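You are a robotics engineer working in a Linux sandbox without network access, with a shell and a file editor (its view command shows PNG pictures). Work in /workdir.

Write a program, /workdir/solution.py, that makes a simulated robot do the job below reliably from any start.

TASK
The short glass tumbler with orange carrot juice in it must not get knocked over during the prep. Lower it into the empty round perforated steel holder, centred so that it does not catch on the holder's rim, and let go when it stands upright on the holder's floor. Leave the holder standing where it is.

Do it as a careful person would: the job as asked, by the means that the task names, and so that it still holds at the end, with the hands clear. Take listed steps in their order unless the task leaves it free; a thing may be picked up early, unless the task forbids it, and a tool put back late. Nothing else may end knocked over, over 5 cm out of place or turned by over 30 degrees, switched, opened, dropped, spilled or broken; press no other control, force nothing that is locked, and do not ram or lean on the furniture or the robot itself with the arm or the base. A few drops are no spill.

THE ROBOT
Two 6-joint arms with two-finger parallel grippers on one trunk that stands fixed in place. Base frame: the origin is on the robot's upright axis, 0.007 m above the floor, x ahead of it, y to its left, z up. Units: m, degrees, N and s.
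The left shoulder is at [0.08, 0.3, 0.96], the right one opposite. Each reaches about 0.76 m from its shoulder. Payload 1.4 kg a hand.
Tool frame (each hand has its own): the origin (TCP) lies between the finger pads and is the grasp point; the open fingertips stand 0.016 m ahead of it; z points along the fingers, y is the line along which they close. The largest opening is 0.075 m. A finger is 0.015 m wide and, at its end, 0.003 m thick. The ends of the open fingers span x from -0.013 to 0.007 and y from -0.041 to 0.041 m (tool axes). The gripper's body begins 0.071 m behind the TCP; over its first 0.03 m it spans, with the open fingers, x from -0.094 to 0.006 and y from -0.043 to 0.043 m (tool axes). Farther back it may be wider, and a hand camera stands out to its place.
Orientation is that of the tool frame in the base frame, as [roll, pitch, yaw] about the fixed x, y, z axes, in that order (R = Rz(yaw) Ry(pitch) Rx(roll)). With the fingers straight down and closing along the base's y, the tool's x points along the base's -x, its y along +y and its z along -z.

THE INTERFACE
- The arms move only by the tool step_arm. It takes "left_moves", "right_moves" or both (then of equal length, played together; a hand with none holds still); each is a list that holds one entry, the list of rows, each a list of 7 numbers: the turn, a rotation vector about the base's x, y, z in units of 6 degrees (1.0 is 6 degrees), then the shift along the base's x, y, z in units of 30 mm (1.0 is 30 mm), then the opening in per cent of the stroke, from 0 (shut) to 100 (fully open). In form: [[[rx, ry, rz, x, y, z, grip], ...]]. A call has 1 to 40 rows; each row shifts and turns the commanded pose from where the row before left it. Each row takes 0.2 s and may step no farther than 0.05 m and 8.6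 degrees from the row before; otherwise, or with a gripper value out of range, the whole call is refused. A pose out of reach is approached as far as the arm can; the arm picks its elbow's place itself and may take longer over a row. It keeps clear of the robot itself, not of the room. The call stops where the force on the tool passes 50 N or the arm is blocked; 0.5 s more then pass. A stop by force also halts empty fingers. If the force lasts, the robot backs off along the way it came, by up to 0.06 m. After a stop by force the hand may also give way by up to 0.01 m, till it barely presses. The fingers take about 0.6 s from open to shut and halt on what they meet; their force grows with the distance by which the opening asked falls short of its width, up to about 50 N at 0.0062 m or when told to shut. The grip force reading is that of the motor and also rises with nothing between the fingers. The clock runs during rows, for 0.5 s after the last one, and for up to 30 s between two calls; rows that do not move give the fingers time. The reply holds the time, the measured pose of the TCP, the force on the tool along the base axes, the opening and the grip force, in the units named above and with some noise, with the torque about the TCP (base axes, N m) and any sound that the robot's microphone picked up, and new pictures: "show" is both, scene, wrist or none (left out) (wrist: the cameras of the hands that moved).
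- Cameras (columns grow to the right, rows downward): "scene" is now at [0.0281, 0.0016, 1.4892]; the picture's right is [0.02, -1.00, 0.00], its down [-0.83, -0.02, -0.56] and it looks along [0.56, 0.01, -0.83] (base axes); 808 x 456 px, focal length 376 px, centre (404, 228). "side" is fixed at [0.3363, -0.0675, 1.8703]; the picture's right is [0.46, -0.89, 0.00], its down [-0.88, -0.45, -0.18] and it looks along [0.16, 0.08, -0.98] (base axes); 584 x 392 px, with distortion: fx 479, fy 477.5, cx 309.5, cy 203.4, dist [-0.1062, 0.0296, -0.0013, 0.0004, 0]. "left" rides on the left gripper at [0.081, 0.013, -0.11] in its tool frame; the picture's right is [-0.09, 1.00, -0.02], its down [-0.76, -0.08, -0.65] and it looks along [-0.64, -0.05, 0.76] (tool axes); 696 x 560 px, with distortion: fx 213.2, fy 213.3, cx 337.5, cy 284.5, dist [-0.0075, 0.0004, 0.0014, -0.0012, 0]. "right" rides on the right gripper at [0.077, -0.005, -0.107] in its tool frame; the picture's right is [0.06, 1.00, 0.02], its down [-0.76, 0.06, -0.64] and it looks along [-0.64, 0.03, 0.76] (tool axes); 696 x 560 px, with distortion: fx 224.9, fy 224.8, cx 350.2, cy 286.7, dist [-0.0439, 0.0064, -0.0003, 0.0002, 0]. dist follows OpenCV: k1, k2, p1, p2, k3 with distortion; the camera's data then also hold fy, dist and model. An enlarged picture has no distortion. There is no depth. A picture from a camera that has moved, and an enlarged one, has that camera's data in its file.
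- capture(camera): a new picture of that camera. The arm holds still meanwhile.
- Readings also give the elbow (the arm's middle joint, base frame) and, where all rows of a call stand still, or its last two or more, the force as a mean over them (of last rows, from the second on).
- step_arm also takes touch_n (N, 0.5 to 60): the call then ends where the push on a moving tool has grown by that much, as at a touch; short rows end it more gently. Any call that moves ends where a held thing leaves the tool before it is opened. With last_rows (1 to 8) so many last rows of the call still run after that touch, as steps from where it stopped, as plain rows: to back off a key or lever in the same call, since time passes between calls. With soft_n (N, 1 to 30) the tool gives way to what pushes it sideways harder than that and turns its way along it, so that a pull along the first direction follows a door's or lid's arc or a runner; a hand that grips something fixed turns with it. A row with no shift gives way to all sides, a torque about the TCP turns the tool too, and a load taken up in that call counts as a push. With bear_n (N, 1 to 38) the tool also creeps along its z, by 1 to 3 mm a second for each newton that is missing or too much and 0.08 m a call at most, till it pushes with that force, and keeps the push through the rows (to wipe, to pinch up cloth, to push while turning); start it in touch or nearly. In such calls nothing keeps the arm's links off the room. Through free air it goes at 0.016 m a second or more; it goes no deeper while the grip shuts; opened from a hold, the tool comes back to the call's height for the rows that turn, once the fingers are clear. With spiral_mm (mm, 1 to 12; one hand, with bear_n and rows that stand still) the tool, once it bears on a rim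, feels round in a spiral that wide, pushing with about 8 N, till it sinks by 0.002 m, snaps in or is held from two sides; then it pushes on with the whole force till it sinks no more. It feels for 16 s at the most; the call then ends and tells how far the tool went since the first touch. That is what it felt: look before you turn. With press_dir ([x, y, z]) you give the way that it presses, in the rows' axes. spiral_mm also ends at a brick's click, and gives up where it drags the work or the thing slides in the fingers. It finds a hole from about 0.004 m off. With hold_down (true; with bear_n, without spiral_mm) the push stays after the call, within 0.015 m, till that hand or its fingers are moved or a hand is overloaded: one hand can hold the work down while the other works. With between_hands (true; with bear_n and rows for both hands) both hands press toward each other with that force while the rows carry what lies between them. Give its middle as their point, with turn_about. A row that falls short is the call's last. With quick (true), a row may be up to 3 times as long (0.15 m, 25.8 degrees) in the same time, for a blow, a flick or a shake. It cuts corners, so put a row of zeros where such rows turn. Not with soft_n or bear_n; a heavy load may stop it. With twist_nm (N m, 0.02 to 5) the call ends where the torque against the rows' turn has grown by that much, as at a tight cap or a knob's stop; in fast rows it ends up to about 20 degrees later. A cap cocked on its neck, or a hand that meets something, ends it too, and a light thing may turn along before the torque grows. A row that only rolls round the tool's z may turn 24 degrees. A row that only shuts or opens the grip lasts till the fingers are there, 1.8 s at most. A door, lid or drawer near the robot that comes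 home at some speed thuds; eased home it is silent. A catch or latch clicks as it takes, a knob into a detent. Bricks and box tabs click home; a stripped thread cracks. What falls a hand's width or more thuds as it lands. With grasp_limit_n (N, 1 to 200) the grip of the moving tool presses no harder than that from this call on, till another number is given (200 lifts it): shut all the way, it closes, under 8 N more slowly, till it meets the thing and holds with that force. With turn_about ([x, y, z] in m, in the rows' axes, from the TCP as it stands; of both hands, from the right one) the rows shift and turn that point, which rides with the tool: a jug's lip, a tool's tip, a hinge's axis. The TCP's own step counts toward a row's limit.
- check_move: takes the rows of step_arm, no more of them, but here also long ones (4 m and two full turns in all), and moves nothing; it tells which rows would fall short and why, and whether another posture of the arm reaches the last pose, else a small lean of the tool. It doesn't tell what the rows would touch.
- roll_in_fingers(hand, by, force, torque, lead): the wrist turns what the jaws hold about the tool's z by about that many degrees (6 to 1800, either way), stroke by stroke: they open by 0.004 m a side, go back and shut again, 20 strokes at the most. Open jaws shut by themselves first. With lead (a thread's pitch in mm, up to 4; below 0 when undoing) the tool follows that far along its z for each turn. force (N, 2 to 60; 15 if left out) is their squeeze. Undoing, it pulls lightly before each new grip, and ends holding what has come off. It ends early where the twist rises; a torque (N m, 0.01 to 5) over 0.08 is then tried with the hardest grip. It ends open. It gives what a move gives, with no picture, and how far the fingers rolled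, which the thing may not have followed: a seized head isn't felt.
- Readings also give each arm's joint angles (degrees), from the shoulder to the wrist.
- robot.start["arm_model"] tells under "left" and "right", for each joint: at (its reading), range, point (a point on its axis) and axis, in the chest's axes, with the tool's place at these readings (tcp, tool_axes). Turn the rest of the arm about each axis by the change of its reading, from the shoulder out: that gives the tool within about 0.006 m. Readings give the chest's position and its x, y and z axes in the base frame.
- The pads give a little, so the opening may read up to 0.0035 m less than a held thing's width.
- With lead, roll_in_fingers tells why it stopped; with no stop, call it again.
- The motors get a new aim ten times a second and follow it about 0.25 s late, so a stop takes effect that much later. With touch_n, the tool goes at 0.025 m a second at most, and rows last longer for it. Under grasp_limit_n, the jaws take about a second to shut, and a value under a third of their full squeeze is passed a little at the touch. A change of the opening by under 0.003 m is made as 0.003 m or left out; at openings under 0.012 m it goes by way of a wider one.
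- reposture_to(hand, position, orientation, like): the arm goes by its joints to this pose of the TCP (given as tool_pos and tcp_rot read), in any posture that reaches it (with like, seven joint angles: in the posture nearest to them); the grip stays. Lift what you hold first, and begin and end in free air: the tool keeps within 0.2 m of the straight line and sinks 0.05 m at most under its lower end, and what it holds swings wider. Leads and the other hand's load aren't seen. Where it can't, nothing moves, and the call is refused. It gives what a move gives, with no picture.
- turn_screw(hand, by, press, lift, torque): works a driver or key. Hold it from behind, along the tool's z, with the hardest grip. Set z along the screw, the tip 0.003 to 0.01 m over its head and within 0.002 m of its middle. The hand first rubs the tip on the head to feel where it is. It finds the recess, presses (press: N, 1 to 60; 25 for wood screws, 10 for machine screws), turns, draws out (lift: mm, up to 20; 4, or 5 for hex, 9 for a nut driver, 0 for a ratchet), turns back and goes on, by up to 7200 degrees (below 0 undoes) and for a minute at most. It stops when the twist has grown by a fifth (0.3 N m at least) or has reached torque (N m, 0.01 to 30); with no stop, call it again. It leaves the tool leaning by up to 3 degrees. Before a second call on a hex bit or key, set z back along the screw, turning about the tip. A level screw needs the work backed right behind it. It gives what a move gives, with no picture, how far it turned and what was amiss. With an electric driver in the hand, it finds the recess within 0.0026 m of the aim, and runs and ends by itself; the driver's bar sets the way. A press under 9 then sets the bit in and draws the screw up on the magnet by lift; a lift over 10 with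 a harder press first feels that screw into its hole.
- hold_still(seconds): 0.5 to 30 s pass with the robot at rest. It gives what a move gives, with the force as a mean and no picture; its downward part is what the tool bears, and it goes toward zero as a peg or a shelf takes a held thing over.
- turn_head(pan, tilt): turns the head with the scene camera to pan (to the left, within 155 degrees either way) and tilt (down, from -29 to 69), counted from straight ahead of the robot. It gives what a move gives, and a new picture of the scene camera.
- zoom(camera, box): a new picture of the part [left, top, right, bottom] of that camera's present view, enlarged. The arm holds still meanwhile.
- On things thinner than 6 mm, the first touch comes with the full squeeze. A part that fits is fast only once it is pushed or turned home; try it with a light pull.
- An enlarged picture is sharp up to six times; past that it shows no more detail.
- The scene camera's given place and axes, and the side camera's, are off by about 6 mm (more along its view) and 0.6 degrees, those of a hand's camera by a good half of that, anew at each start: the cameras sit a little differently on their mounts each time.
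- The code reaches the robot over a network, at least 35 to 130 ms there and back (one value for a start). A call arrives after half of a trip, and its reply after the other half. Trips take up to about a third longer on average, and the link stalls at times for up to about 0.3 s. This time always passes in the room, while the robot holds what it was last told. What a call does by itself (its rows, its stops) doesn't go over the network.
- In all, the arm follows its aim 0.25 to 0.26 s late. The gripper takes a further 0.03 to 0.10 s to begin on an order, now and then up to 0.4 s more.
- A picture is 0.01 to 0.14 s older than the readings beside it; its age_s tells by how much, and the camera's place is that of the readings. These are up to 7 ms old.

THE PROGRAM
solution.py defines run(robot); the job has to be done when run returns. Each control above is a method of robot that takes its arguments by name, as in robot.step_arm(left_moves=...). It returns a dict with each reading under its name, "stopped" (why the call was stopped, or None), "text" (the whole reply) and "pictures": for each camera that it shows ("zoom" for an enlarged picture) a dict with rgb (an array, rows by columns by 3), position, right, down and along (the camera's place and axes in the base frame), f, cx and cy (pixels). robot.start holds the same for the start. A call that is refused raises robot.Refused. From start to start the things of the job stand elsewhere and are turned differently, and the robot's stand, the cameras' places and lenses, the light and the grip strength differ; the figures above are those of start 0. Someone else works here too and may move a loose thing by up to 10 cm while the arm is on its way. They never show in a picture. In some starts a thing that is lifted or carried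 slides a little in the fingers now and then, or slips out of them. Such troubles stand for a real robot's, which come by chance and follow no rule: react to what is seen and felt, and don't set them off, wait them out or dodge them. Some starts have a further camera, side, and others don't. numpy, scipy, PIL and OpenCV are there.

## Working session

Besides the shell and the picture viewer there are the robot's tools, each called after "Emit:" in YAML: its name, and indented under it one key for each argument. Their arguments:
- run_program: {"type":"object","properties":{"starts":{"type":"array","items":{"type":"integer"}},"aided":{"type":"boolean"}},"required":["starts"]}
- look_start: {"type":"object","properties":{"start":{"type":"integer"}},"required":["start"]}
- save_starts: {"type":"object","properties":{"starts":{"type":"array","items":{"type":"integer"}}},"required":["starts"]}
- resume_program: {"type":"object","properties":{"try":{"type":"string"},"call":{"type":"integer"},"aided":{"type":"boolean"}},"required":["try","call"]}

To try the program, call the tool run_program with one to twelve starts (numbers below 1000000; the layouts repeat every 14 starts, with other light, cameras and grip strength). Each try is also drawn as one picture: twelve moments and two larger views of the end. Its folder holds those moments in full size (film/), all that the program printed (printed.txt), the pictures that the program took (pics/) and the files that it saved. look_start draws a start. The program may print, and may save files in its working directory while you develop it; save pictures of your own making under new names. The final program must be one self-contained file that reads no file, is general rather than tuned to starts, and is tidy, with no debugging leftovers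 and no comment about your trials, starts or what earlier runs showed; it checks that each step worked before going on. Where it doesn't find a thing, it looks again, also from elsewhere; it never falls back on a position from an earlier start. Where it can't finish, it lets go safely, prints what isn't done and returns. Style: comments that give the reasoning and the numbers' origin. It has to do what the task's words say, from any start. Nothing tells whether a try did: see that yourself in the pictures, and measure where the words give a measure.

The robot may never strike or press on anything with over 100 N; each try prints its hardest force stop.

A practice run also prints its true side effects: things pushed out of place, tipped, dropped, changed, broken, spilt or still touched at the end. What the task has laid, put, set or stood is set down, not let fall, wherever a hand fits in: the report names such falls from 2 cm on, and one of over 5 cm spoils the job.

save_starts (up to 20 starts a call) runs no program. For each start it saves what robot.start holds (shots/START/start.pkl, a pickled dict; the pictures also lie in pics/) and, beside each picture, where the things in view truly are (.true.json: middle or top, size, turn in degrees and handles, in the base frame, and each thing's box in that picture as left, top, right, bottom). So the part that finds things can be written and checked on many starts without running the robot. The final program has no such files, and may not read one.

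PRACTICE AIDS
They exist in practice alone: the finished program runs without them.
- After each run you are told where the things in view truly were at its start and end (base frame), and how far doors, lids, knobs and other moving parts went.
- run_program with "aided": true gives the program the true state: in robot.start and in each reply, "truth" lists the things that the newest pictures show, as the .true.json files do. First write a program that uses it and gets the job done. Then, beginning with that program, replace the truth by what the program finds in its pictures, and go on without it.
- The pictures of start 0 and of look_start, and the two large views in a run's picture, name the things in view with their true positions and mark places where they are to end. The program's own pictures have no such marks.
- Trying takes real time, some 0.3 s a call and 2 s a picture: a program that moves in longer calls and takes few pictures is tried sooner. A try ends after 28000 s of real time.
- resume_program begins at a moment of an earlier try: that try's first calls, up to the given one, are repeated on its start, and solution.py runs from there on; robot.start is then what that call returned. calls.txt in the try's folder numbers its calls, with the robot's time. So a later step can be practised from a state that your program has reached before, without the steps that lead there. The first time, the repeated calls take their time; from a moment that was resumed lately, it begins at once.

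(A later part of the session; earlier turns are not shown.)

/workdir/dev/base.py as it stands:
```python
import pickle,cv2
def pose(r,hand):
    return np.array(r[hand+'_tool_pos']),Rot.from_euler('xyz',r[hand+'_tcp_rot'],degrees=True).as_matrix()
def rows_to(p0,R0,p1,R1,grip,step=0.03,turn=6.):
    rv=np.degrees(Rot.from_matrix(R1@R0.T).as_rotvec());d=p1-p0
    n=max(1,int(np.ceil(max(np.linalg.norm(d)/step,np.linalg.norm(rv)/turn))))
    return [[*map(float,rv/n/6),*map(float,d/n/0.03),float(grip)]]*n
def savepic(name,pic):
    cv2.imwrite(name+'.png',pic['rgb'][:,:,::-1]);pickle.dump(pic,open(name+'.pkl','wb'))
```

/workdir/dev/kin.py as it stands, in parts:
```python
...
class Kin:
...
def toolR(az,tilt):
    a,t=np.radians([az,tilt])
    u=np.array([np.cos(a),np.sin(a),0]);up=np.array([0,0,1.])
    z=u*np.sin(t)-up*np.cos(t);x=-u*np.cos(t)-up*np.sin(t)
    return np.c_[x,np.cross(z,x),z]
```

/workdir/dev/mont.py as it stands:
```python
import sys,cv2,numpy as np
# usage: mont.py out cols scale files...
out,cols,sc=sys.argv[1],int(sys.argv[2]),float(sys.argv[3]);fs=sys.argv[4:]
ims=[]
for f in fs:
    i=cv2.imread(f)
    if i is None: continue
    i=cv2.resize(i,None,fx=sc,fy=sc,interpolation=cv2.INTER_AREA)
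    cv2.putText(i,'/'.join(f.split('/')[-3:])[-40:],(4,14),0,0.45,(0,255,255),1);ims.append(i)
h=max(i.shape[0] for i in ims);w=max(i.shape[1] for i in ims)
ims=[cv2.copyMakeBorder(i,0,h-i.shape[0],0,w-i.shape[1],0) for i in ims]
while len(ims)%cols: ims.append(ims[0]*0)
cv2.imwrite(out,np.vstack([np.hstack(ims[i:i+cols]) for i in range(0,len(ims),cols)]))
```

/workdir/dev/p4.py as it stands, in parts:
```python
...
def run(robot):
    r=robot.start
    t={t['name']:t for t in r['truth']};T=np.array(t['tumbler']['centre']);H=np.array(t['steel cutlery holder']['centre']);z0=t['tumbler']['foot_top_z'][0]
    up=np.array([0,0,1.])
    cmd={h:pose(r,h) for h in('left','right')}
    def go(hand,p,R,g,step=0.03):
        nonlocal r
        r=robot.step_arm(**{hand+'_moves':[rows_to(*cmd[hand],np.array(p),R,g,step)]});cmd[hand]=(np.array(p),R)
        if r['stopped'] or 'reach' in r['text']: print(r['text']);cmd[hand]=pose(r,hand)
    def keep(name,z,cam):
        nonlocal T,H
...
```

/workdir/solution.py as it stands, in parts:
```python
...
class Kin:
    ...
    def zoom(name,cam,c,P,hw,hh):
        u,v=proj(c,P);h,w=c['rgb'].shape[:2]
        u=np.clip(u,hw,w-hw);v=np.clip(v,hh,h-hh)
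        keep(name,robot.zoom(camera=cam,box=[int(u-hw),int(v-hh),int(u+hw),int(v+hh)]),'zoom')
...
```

View /workdir/my/p.png

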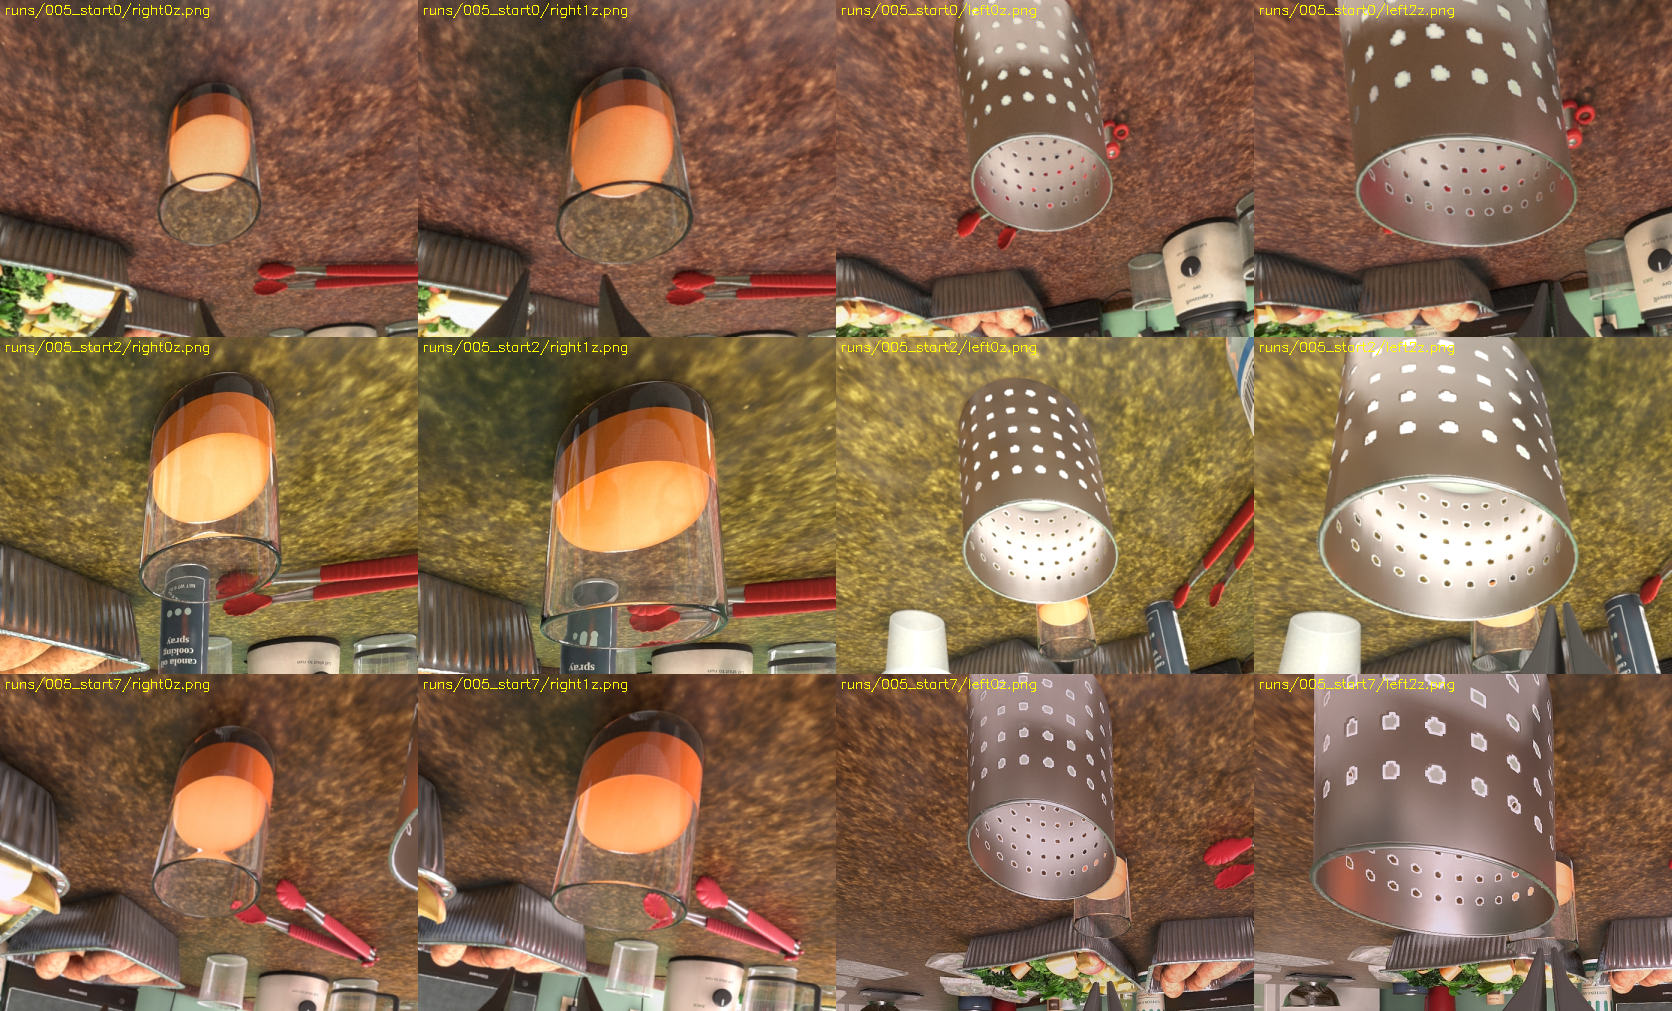

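View /workdir/my/q.png

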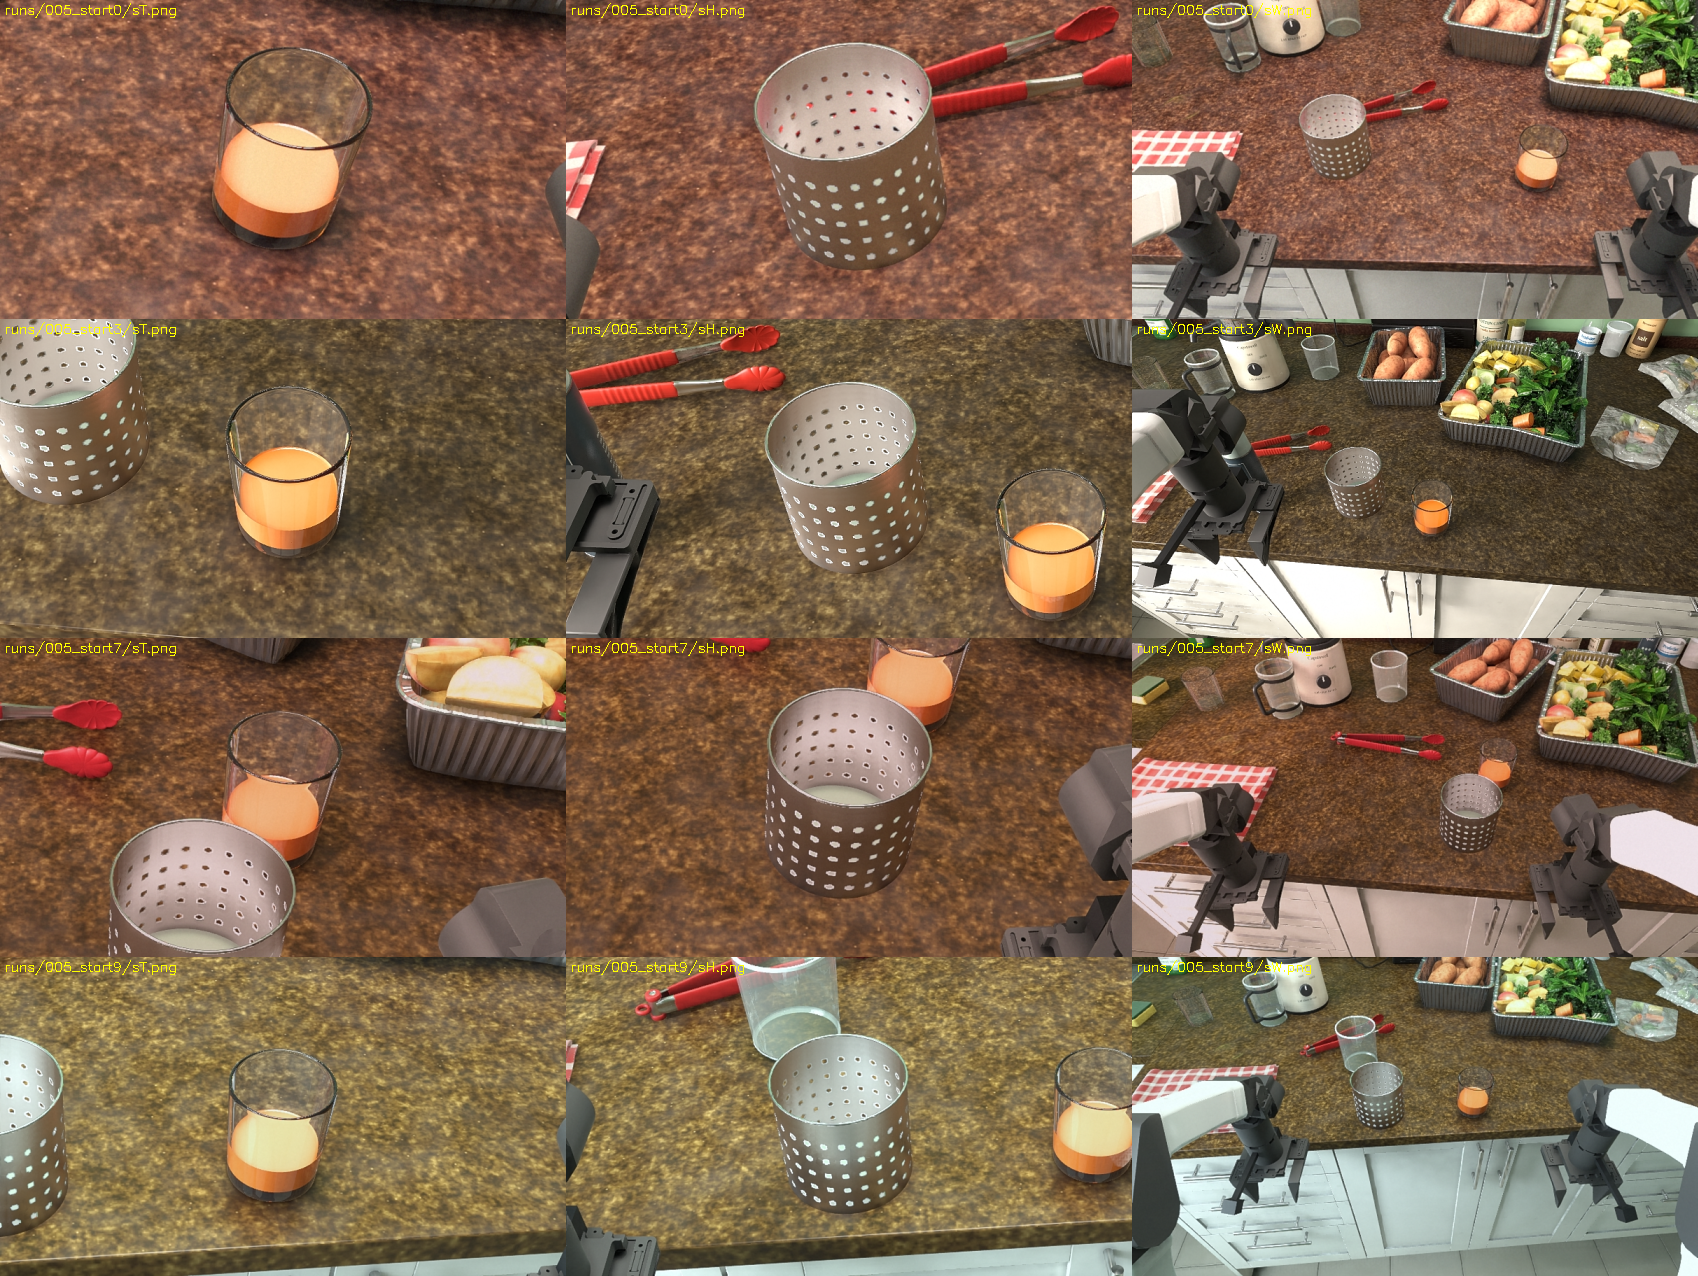

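```bash
cd /workdir && python3 dev/mont.py my/p.png 2 1 runs/005_start{3,7,9,12}/right1z.png;  python3 dev/mont.py my/q.png 2 1 runs/005_start{3,9,12,0}/left1z.png; python3 - <<'E'
import pickle
for n in ('right1','right1z','s','sT','sH'):
    p=pickle.load(open(f'/workdir/runs/005_start3/{n}.pkl','rb'))
    print(n,{k:v for k,v in p.items() if k not in('rgb','truth','r')},p['rgb'].shape)
E
```

```text
right1 {'position': array([ 0.3546, -0.1157,  1.1118]), 'right': array([-0.6254,  0.7779,  0.062 ]), 'down': array([0.3044, 0.17  , 0.9372]), 'along': array([ 0.7185,  0.605 , -0.3431]), 'f': 335.8, 'cx': 365.9, 'cy': 274.2, 'fy': 335.6, 'dist': array([-0.0291, -0.0122, -0.0004,  0.0002,  0.    ]), 'model': 'radial', 'age_s': 0.03} (560, 696, 3)
right1z {'position': array([ 0.3546, -0.1157,  1.1118]), 'right': array([-0.6254,  0.7778,  0.062 ]), 'down': array([0.3044, 0.17  , 0.9372]), 'along': array([ 0.7185,  0.605 , -0.3431]), 'f': 695.5, 'cx': 267.8, 'cy': 595.4, 'age_s': 0.046} (562, 696, 3)
s {'position': array([0.0367, 0.    , 1.5005]), 'right': array([ 1.e-04, -1.e+00,  0.e+00]), 'down': array([-7.430e-01, -1.000e-04, -6.693e-01]), 'along': array([ 6.693e-01,  1.000e-04, -7.430e-01]), 'f': 285.9, 'cx': 404.0, 'cy': 228.0, 'age_s': 0.05} (456, 808, 3)
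sT {'position': array([0.0367, 0.    , 1.5005]), 'right': array([ 2.e-04, -1.e+00,  0.e+00]), 'down': array([-7.430e-01, -2.000e-04, -6.693e-01]), 'along': array([ 6.693e-01,  1.000e-04, -7.430e-01]), 'f': 1443.6, 'cx': 398.9, 'cy': 116.9, 'age_s': 0.033} (456, 808, 3)
sH {'position': array([0.0367, 0.    , 1.5005]), 'right': array([ 2.e-04, -1.e+00,  0.e+00]), 'down': array([-7.430e-01, -2.000e-04, -6.693e-01]), 'along': array([ 6.693e-01,  1.000e-04, -7.430e-01]), 'f': 1278.0, 'cx': 681.2, 'cy': 232.5, 'age_s': 0.039} (456, 808, 3)
```

View /workdir/my/p.png

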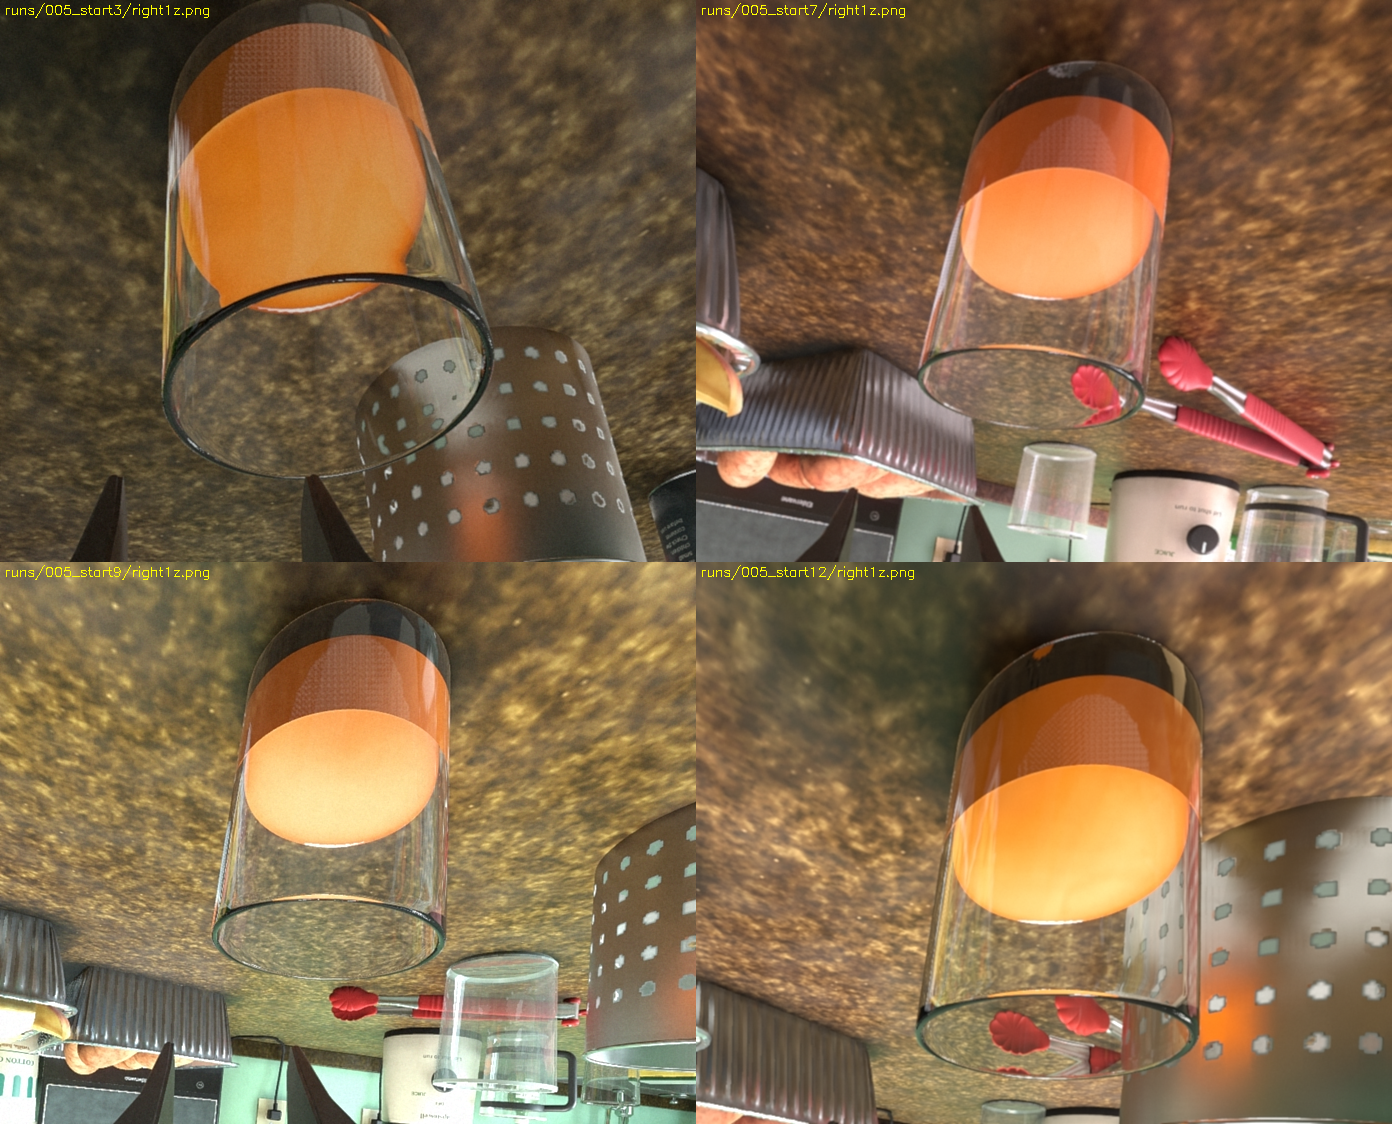

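View /workdir/my/q.png

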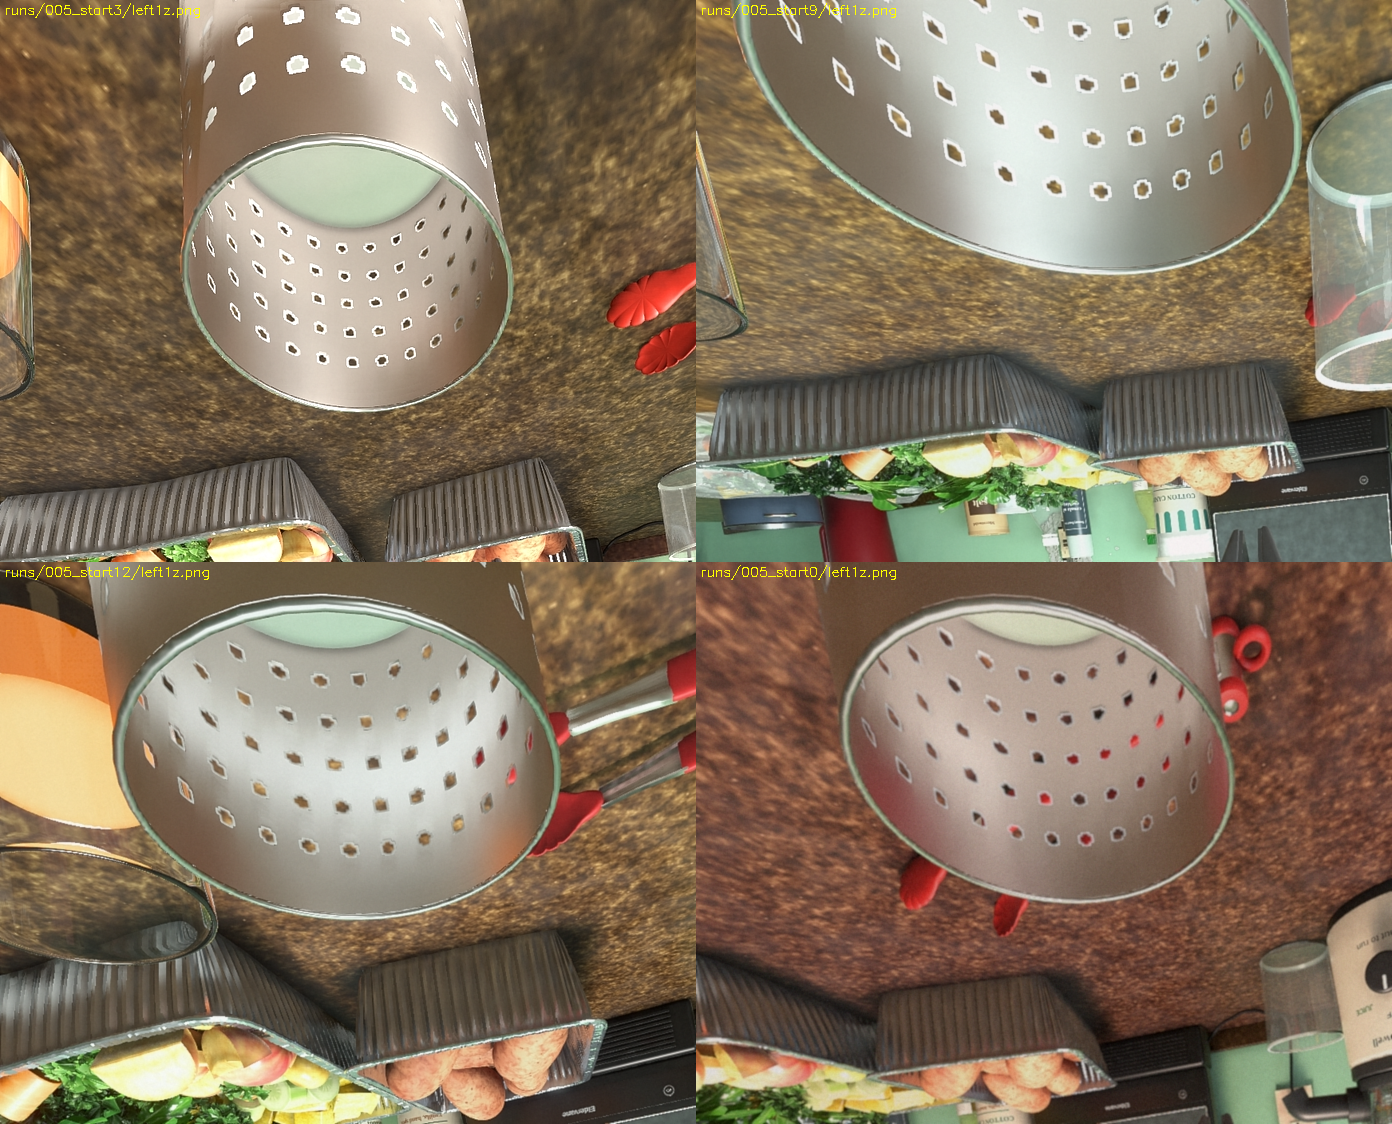

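```bash
cd /workdir && cat > dev/v0.py <<'E'
import numpy as np, cv2, pickle, glob
from scipy import ndimage as ndi
from scipy.spatial.transform import Rotation as Rot
UP=np.array([0,0,1.])
def unit(v): return v/np.linalg.norm(v,axis=-1,keepdims=True)
def project(c,P):
    v=np.asarray(P)-c['position'];z=np.maximum(v@c['along'],1e-3);x=v@c['right']/z;y=v@c['down']/z
    if 'dist' in c:
        r2=np.minimum(x*x+y*y,4);k=1+c['dist'][0]*r2+c['dist'][1]*r2*r2;x=x*k;y=y*k
    return np.stack([c['f']*x+c['cx']-.5,c.get('fy',c['f'])*y+c['cy']-.5],-1)
def axes(c,o,a):
    n=c['position']-o;n=unit(n-a*(n@a));return n,np.cross(a,n)
def arc(c,o,a,R,d,half,N):
    n,s=axes(c,o,a);t=np.radians((np.arange(N)+.5)/N*2*half-half)[:,None]
    rad=n*np.cos(t)+s*np.sin(t);P=o-a*d+R*rad
    m=unit(np.cross(P-c['position'],np.cross(a,rad)))
    return P,m
def side(c,o,a,R0,d0,R1,d1,sg,N):
    n,s=axes(c,o,a);k=((np.arange(N)+.5)/N)[:,None];R=R0+(R1-R0)*k
    cs=R/((c['position']-o)@n);rad=n*cs+sg*s*np.sqrt(1-np.minimum(cs*cs,.99))
    return o-a*(d0+(d1-d0)*k)+R*rad,rad
def strip(c,img,P,m,offs):
    uv=project(c,P[:,None]+m[:,None]*offs[None,:,None]).astype(np.float32)
    return cv2.remap(img,uv[...,0],uv[...,1],cv2.INTER_LINEAR,borderMode=cv2.BORDER_REPLICATE),(uv[...,0]>1)&(uv[...,1]>1)&(uv[...,0]<img.shape[1]-2)&(uv[...,1]<img.shape[0]-2)
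def truth(p,name):
    t={t['name']:t for t in p['truth']}.get({'glass':'tumbler','holder':'steel cutlery holder'}[name])
    return None if t is None else np.array(t['centre'])+UP*(t['size'][2]/2-0.001)
STEP=0.0002
def response(S,kind):
    S=S.reshape(-1,4,*S.shape[1:]).mean(1)
    L=np.log(S+12)
    if kind in('grim','hrim'):
        F=np.stack([L.mean(2),2*(L[...,0]-L[...,1]),1.2*(L[...,0]-L[...,2])],-1)
        G=np.linalg.norm(ndi.gaussian_filter1d(F,1.5,axis=1,order=1),axis=2)
        G=G/(G+0.03)
        w=5
        r=np.sqrt(np.roll(G,w,1)*np.roll(G,-w,1))
        X=L[...,0] if kind=='grim' else 4*(L[...,0]-L[...,1])
        X=ndi.gaussian_filter1d(X,3,axis=1)
        v=np.minimum(np.roll(X,10,1),np.roll(X,-10,1))-X
        v=np.clip(v+0.03,0,None);v=v/(v+.15)
        r=(r+v)/2
    elif kind=='juice':
        X=(S[...,0]-0.6*S[...,1]-.4*S[...,2])
        g=np.clip(-ndi.gaussian_filter1d(X,3,axis=1,order=1),0,None);r=g/(g+3)
    elif kind=='edge':
        F=np.stack([L.mean(2),2*(L[...,0]-L[...,1]),1.2*(L[...,0]-L[...,2])],-1)
        G=np.linalg.norm(ndi.gaussian_filter1d(F,2,axis=1,order=1),axis=2);r=.7*G/(G+0.03)
    return r[:,12:-12]
def contours(c,name,o,a):
    if name=='glass':
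        return [(*arc(c,o,a,0.0385,0,180,240),'grim'),(*arc(c,o,a,0.0345,0.079,80,96),'juice'),(*side(c,o,a,.035,.06,.0345,.076,1,16),'juice'),(*side(c,o,a,.035,.06,.0345,.076,-1,16),'juice')]
    return [(*arc(c,o,a,0.054,0,180,320),'hrim'),(*side(c,o,a,.0545,.005,.0545,.1,1,64),'edge'),(*side(c,o,a,.0545,.005,.0545,.1,-1,64),'edge')]
def fit(c,name,o,a,wins=(0.016,0.008,0.003,0.0015),st=0.08):
    img=c['rgb'].astype(np.float32);rng=np.random.default_rng(0)
    for W in wins:
        K=int(W/STEP);offs=np.arange(-K-12,K+13)*STEP
        Rs=[];J=[];n,s=axes(c,o,a)
        for P,m,kind in contours(c,name,o,a):
            S,ok=strip(c,img,P,m,offs);r=response(S,kind)
            ok=ok.reshape(-1,4,ok.shape[1]).all(1)[:,12:-12]
            Rs.append(np.where(ok,r,0.25))
            w=np.cross(P-o,m);J.append(np.c_[m,w@n,w@s].reshape(-1,4,5).mean(1))
        Rs=np.vstack(Rs);J=np.vstack(J);N=len(J)
        sig=np.array([W,W,W,min(st,W/0.08),min(st,W/0.08)])*.6
        Js=J*sig/STEP
        def score(D,Rb):
            return Rb[np.arange(N),np.clip(np.rint(D@Js.T).astype(int)+K,0,2*K)].mean(1)-0.002*(D*D).sum(1)
        D=rng.normal(size=(6000,5))*.8;D[0]=0;spread=.8
        for it in range(9):
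            Rb=ndi.gaussian_filter1d(ndi.maximum_filter1d(Rs,1+2*int(K*spread*.06),axis=1),max(.7,K*spread*.06),axis=1);Rb[:,[0,-1]]=0.2
            sc=score(D,Rb);best=D[np.argsort(-sc)[:max(5,80>>it)]];spread*=.6
            D=np.vstack([best,best[rng.integers(len(best),size=2000)]+rng.normal(size=(2000,5))*spread*.35])
        d=best[:5].mean(0)*sig
        o=o+d[:3];a=Rot.from_rotvec(d[3]*n+d[4]*s).apply(a)
    return o,a,sc.max()
def draw(c,name,o,a):
    im=c['rgb'][:,:,::-1].copy()
    for P,m,k in contours(c,name,o,a):
        for u,v in project(c,P[::4]): cv2.circle(im,(int(u*16),int(v*16)),18,(255,0,255),-1,cv2.LINE_AA,4)
    return im
if __name__=='__main__':
    import time
    np.set_printoptions(suppress=True,precision=1,linewidth=200)
    res={}
    for n,name in(('sT','glass'),('sH','holder'),('right0z','glass'),('right1z','glass'),('left0z','holder'),('left1z','holder'),('left2z','holder')):
        for f in sorted(glob.glob(f'runs/005_*/{n}.pkl')):
            c=pickle.load(open(f,'rb'));o0=truth(c,name);t=time.time()
            o,a,sc=fit(c,name,o0,UP,st=0.02 if n[0]=='s' else .1)
            print(f,(o-o0)*1000,np.degrees(a[:2]),round(sc,3),c['f'],round(time.time()-t,1))
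            cv2.imwrite(f.replace('.pkl','_fit.png'),draw(c,name,o,a));res[f]=(name,o,a)
    pickle.dump(res,open('my/fits.pkl','wb'))
E
python3 dev/v0.py; python3 dev/mont.py my/p.png 4 0.6 runs/005_start*/right?z_fit.png;python3 dev/mont.py my/q.png 5 0.5 runs/005_start*/left?z_fit.png
```

```text
runs/005_start0/sT.pkl [ 8.1 -0.6 -2.7] [-0.7 -0.3] 0.672 1901.0 0.1
runs/005_start12/sT.pkl [-1.9 -6.  10.5] [-0.5 -0.3] 0.678 1687.6 0.1
runs/005_start2/sT.pkl [-7.7 -1.8  5.1] [-0.  -1.1] 0.692 1864.9 0.1
runs/005_start3/sT.pkl [-2.7 -3.2  6.8] [-0.1 -0.7] 0.64 1443.6 0.1
runs/005_start7/sT.pkl [-3.9  6.4  6. ] [ 0.4 -1.4] 0.498 1595.6 0.1
runs/005_start9/sT.pkl [-6.7  5.7 -4.2] [ 0.1 -0.9] 0.64 1497.7 0.1
runs/005_start0/sH.pkl [ 1.1 -4.3  2.3] [-0.4 -0. ] 0.66 1682.9 0.1
runs/005_start12/sH.pkl [-4.5 -7.4 14.1] [-0.2 -0.1] 0.582 1493.9 0.1
runs/005_start2/sH.pkl [-10.1  -3.3  10.2] [ 0.2 -0.5] 0.6 1651.0 0.1
runs/005_start3/sH.pkl [-7.4 -5.1 10.8] [-0.1  0.1] 0.604 1278.0 0.1
runs/005_start7/sH.pkl [-1.2  5.5  6.9] [ 0.1 -0.5] 0.588 1412.5 0.1
runs/005_start9/sH.pkl [-8.6  3.5  0.6] [-0.3 -0.8] 0.527 1325.9 0.1
runs/005_start0/right0z.pkl [-1.5 -0.  -5.6] [ 2.6 -0.1] 0.605 456.6 0.1
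runs/005_start12/right0z.pkl [-0.4  6.4 18. ] [ 0.1 -4.9] 0.604 511.1 0.1
runs/005_start2/right0z.pkl [ 1.4  4.1 11.2] [-0.5 -1.7] 0.608 539.8 0.1
runs/005_start3/right0z.pkl [ 3.5 -8.4 -0.5] [0.3 0.8] 0.57 698.4 0.1
runs/005_start7/right0z.pkl [ 3.7  2.4 -9.6] [ 3.5 -2.2] 0.571 456.1 0.1
runs/005_start9/right0z.pkl [  0.6  -3.3 -11.4] [ 4.2 -3. ] 0.613 458.9 0.1
runs/005_start0/right1z.pkl [ 2.3 -2.1 -3.3] [ 2.9 -1.1] 0.609 458.4 0.1
runs/005_start12/right1z.pkl [-0.1  1.6 16.5] [-0.1 -4.8] 0.57 511.7 0.1
runs/005_start2/right1z.pkl [ 0.5  4.  10.7] [-0.6 -1.8] 0.536 543.9 0.1
runs/005_start3/right1z.pkl [ 4.3 -8.   0.2] [0.4 0.7] 0.604 695.5 0.1
runs/005_start7/right1z.pkl [ 8.3  1.6 -8.5] [ 3.7 -2.7] 0.57 455.2 0.1
runs/005_start9/right1z.pkl [ 4.7 -6.4 -9.2] [ 4. -3.] 0.591 458.9 0.1
runs/005_start0/left0z.pkl [ 4.3 -2.6 -6.7] [2.9 2.9] 0.651 453.0 0.1
runs/005_start12/left0z.pkl [-2.7 -2.8 -5.2] [1.5 0.2] 0.648 560.6 0.1
runs/005_start2/left0z.pkl [ -3.  -11.4  11.5] [-1.   2.1] 0.591 526.5 0.1
runs/005_start3/left0z.pkl [-1.1  3.8 -4.5] [1.7 1.2] 0.627 460.6 0.1
runs/005_start7/left0z.pkl [ 2.  -5.4 13.9] [-3.4  0.5] 0.624 450.1 0.1
runs/005_start9/left0z.pkl [-4.7  3.7 -1.4] [-0.4 -1. ] 0.56 519.5 0.1
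runs/005_start0/left1z.pkl [ 7.3 -0.5 -4.1] [2.9 3. ] 0.636 452.0 0.1
runs/005_start12/left1z.pkl [-0.7 -2.  -3.4] [1.4 0.2] 0.623 551.9 0.1
runs/005_start2/left1z.pkl [-1.3 -8.4  9.1] [-1.2  2.1] 0.618 519.1 0.1
runs/005_start3/left1z.pkl [ 0.8  2.4 -3.4] [1.6 1.3] 0.637 460.4 0.1
runs/005_start7/left1z.pkl [-1.  -8.2 11.5] [-3.3  0.7] 0.577 451.6 0.1
runs/005_start9/left1z.pkl [-3.   6.2 -0.7] [-0.2 -1.3] 0.485 519.8 0.1
runs/005_start0/left2z.pkl [ 9.1  2.5 -4.7] [2.9 3. ] 0.685 455.3 0.1
runs/005_start12/left2z.pkl [-0.  -1.9 -3.1] [0.9 0.5] 0.626 571.2 0.1
runs/005_start2/left2z.pkl [-2.2 -6.6  7.3] [-1.2  2.6] 0.639 537.0 0.1
runs/005_start3/left2z.pkl [ 1.4  3.6 -3.1] [1.5 1. ] 0.645 460.6 0.1
runs/005_start7/left2z.pkl [-4.2 -8.   9.5] [-3.6  0.4] 0.606 450.5 0.1
runs/005_start9/left2z.pkl [-3.3  4.6 -1. ] [-0.2 -1. ] 0.593 520.7 0.1
```

View /workdir/my/p.png

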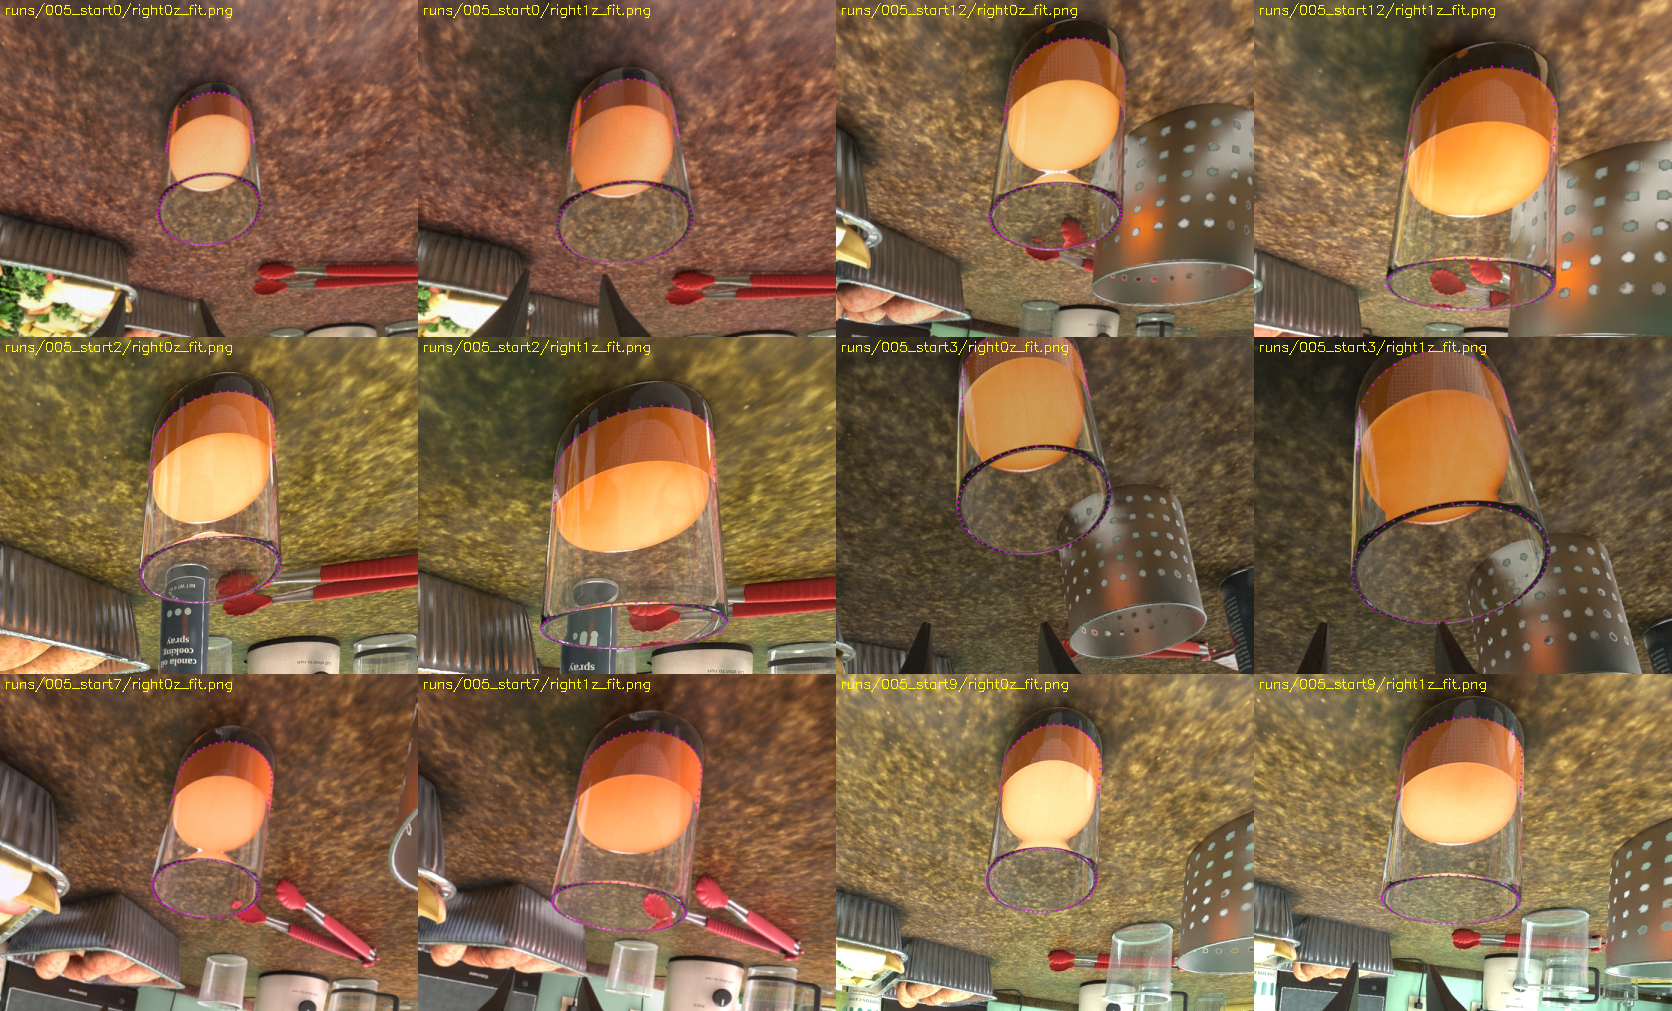

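```bash
cd /workdir && sed '/^if __name__/,$d' dev/v0.py > dev/v0lib.py && cat > dev/exp.py <<'E'
np.set_printoptions(suppress=True,precision=1,linewidth=200)
dirv=lambda a:np.array([np.cos(np.radians(a)),np.sin(np.radians(a)),0])
class X:
    def __init__(s,robot,hand):
        s.robot=robot;s.r=robot.start;s.hand=hand;s.kin=Kin(s.r,hand);s.cp,s.cR=pose(s.r,hand);s.g=100;s.E=np.eye(3);s.n=0
        c=s.r['pictures'][hand];s.cam={k:v for k,v in c.items()};s.cam0=pose(s.r,hand);s.B=s.kin.pt[0]*[1,1,0];s.t={}
        s.upd(s.r)
    def upd(s,r): s.t.update({t['name']:t for t in r.get('truth',[])})
    def go(s,p,R,g=None,step=0.03,extra=0,**k):
        g=s.g if g is None else g;s.g=g
        s.r=s.robot.step_arm(**{s.hand+'_moves':[rows_to(s.cp,s.cR,np.array(p),R,g,step)+[[0,0,0,0,0,0,g]]*extra]},**k);s.cp,s.cR=np.array(p),R;s.upd(s.r)
        if s.r['stopped'] or 'reach' in s.r['text']: print('!!',s.r['stopped'],[(k,v) for k,v in s.r.items() if 'reach' in k]);s.cp,s.cR=pose(s.r,s.hand)
    def settle(s,p,R,step=0.01,n=3):
        for i in range(n):
            a,b=pose(s.r,s.hand)
            if i and np.linalg.norm(p-a)<0.0012: break
            g=1 if i==0 else .7
            s.go(s.cp+(p-a)*g,Rot.from_rotvec(g*Rot.from_matrix(R@b.T).as_rotvec()).as_matrix()@s.cR,step=step)
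    def ready(s,P):
        p,R=s.cp,s.cR
        if p[2]<1.0: s.go([p[0]-0.02,p[1],1.01],R)
        v=p-s.B;az0=np.degrees(np.arctan2(v[1],v[0]))
        s.go(s.B+0.27*dirv(az0)+1.13*UP,toolR(az0,40))
        v=P-s.B;az=np.degrees(np.arctan2(v[1],v[0]))
        s.go(s.B+0.29*dirv(az)+1.13*UP,toolR(az,40),40)
    def view(s,P,half=0.075):
        p,R=pose(s.r,s.hand);M=R@s.cam0[1].T;c=dict(s.cam)
        c['position']=p+M@(c['position']-s.cam0[0])
        for k in('right','down','along'): c[k]=M@c[k]
        uv=project(c,P+half*np.array([c['right'],-c['right'],c['down'],-c['down']]))
        lo=np.clip(uv.min(0),0,[696,560]);hi=np.clip(uv.max(0),0,[696,560])
        z=s.robot.zoom(camera=s.hand,box=[int(v) for v in(*lo,*hi)]);s.upd(z)
        c=z['pictures']['zoom'];c['truth']=z['truth'];c['r']={k:v for k,v in s.r.items() if k!='pictures'};return c
    def see(s,tag,o,a,name='glass',wins=(0.016,0.008,0.003,0.0015)):
        c=s.view(o-0.04*a);o,a,sc=fit(c,name,o,a,wins);s.n+=1
        nm='w%02d_%s'%(s.n,tag);c['fit']=(name,o,a);pickle.dump(c,open(nm+'.pkl','wb'));cv2.imwrite(nm+'.png',draw(c,name,o,a))
        p,R=pose(s.r,s.hand);tip=p+R@[0.006,0,0.016];at=R.T@a;fw=unit(np.cross(R[:,1],a));t=s.t['tumbler']
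        print(nm,'sc %.2f depth %.1f lat %.1f fwd %.1f pitch %.1f roll %.1f'%(sc,(o-tip)@a*1e3,(p-o)@np.cross(a,fw)*1e3,(tip-o)@fw*1e3,np.degrees(np.arctan2(-at[0],-at[2])),np.degrees(np.arcsin(at[1]))),
          'w',s.r[s.hand+'_grip_width'],s.r[s.hand+'_finger_force'],'err',(p-s.cp)*1e3,'z',p[2],'F',s.r[s.hand+'_contact_force'],t['centre'],t['tilt'],t['yaw'])
        return o,a
    def pinch(s,tilt,depth,side,lim=200,fwd=0.0):
        t=s.t['tumbler'];o=np.array(t['centre'])+0.045*UP;a=s.E.T@UP
        v=o-s.B;az=np.degrees(np.arctan2(v[1],v[0])+side*np.arcsin(0.038/np.linalg.norm(v[:2])));R=toolR(az,tilt)
        tgt=lambda o,h:o+side*0.038*R[:,1]+h*UP-R@[0.006,0,0.016]+fwd*dirv(az)
        for h in(0.035,0.012,-depth,-depth):
            s.settle(tgt(o,h),s.E.T@R,0.015)
            p,_=pose(s.r,s.hand)
            oa,a=s.see('h',p+s.E.T@(o-p),s.E.T@UP)
            s.E=Rot.align_vectors([UP],[a])[0].as_matrix();o=p+s.E@(oa-p)
        s.go(s.cp,s.cR,0,extra=3,grasp_limit_n=lim)
        return s.see('shut',oa,a)
    def carry(s,tag,o,a,d,step=0.004,extra=0):
        p0,R0=pose(s.r,s.hand);s.go(s.cp+d,s.cR,step=step,extra=extra);p,R=pose(s.r,s.hand);M=R@R0.T
        return s.see(tag,p+M@(o-p0),M@a)
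E
cat > dev/p5.py <<'E'
def run(robot):
    x=X(robot,'right');x.ready(np.array(x.t['tumbler']['centre']))
    for tilt,depth,lim in((32,0.011,200),(32,0.018,200),(45,0.012,200)):
        print('---',tilt,depth,lim)
        o,a=x.pinch(tilt,depth,-1,lim);c0=x.cp.copy()
        for k in range(3): o,a=x.carry('up',o,a,0.014*UP)
        o,a=x.carry('wait',o,a,0*UP,extra=35)
        o,a=x.carry('down',o,a,c0-x.cp)
        x.go(x.cp,x.cR,40,extra=2);x.see('open',o,a)
        x.go(x.cp+0.04*UP,x.cR,step=0.01)
E
cat dev/kin.py dev/base.py dev/v0lib.py dev/exp.py dev/p5.py > solution.py
```

```text
(no output)
```

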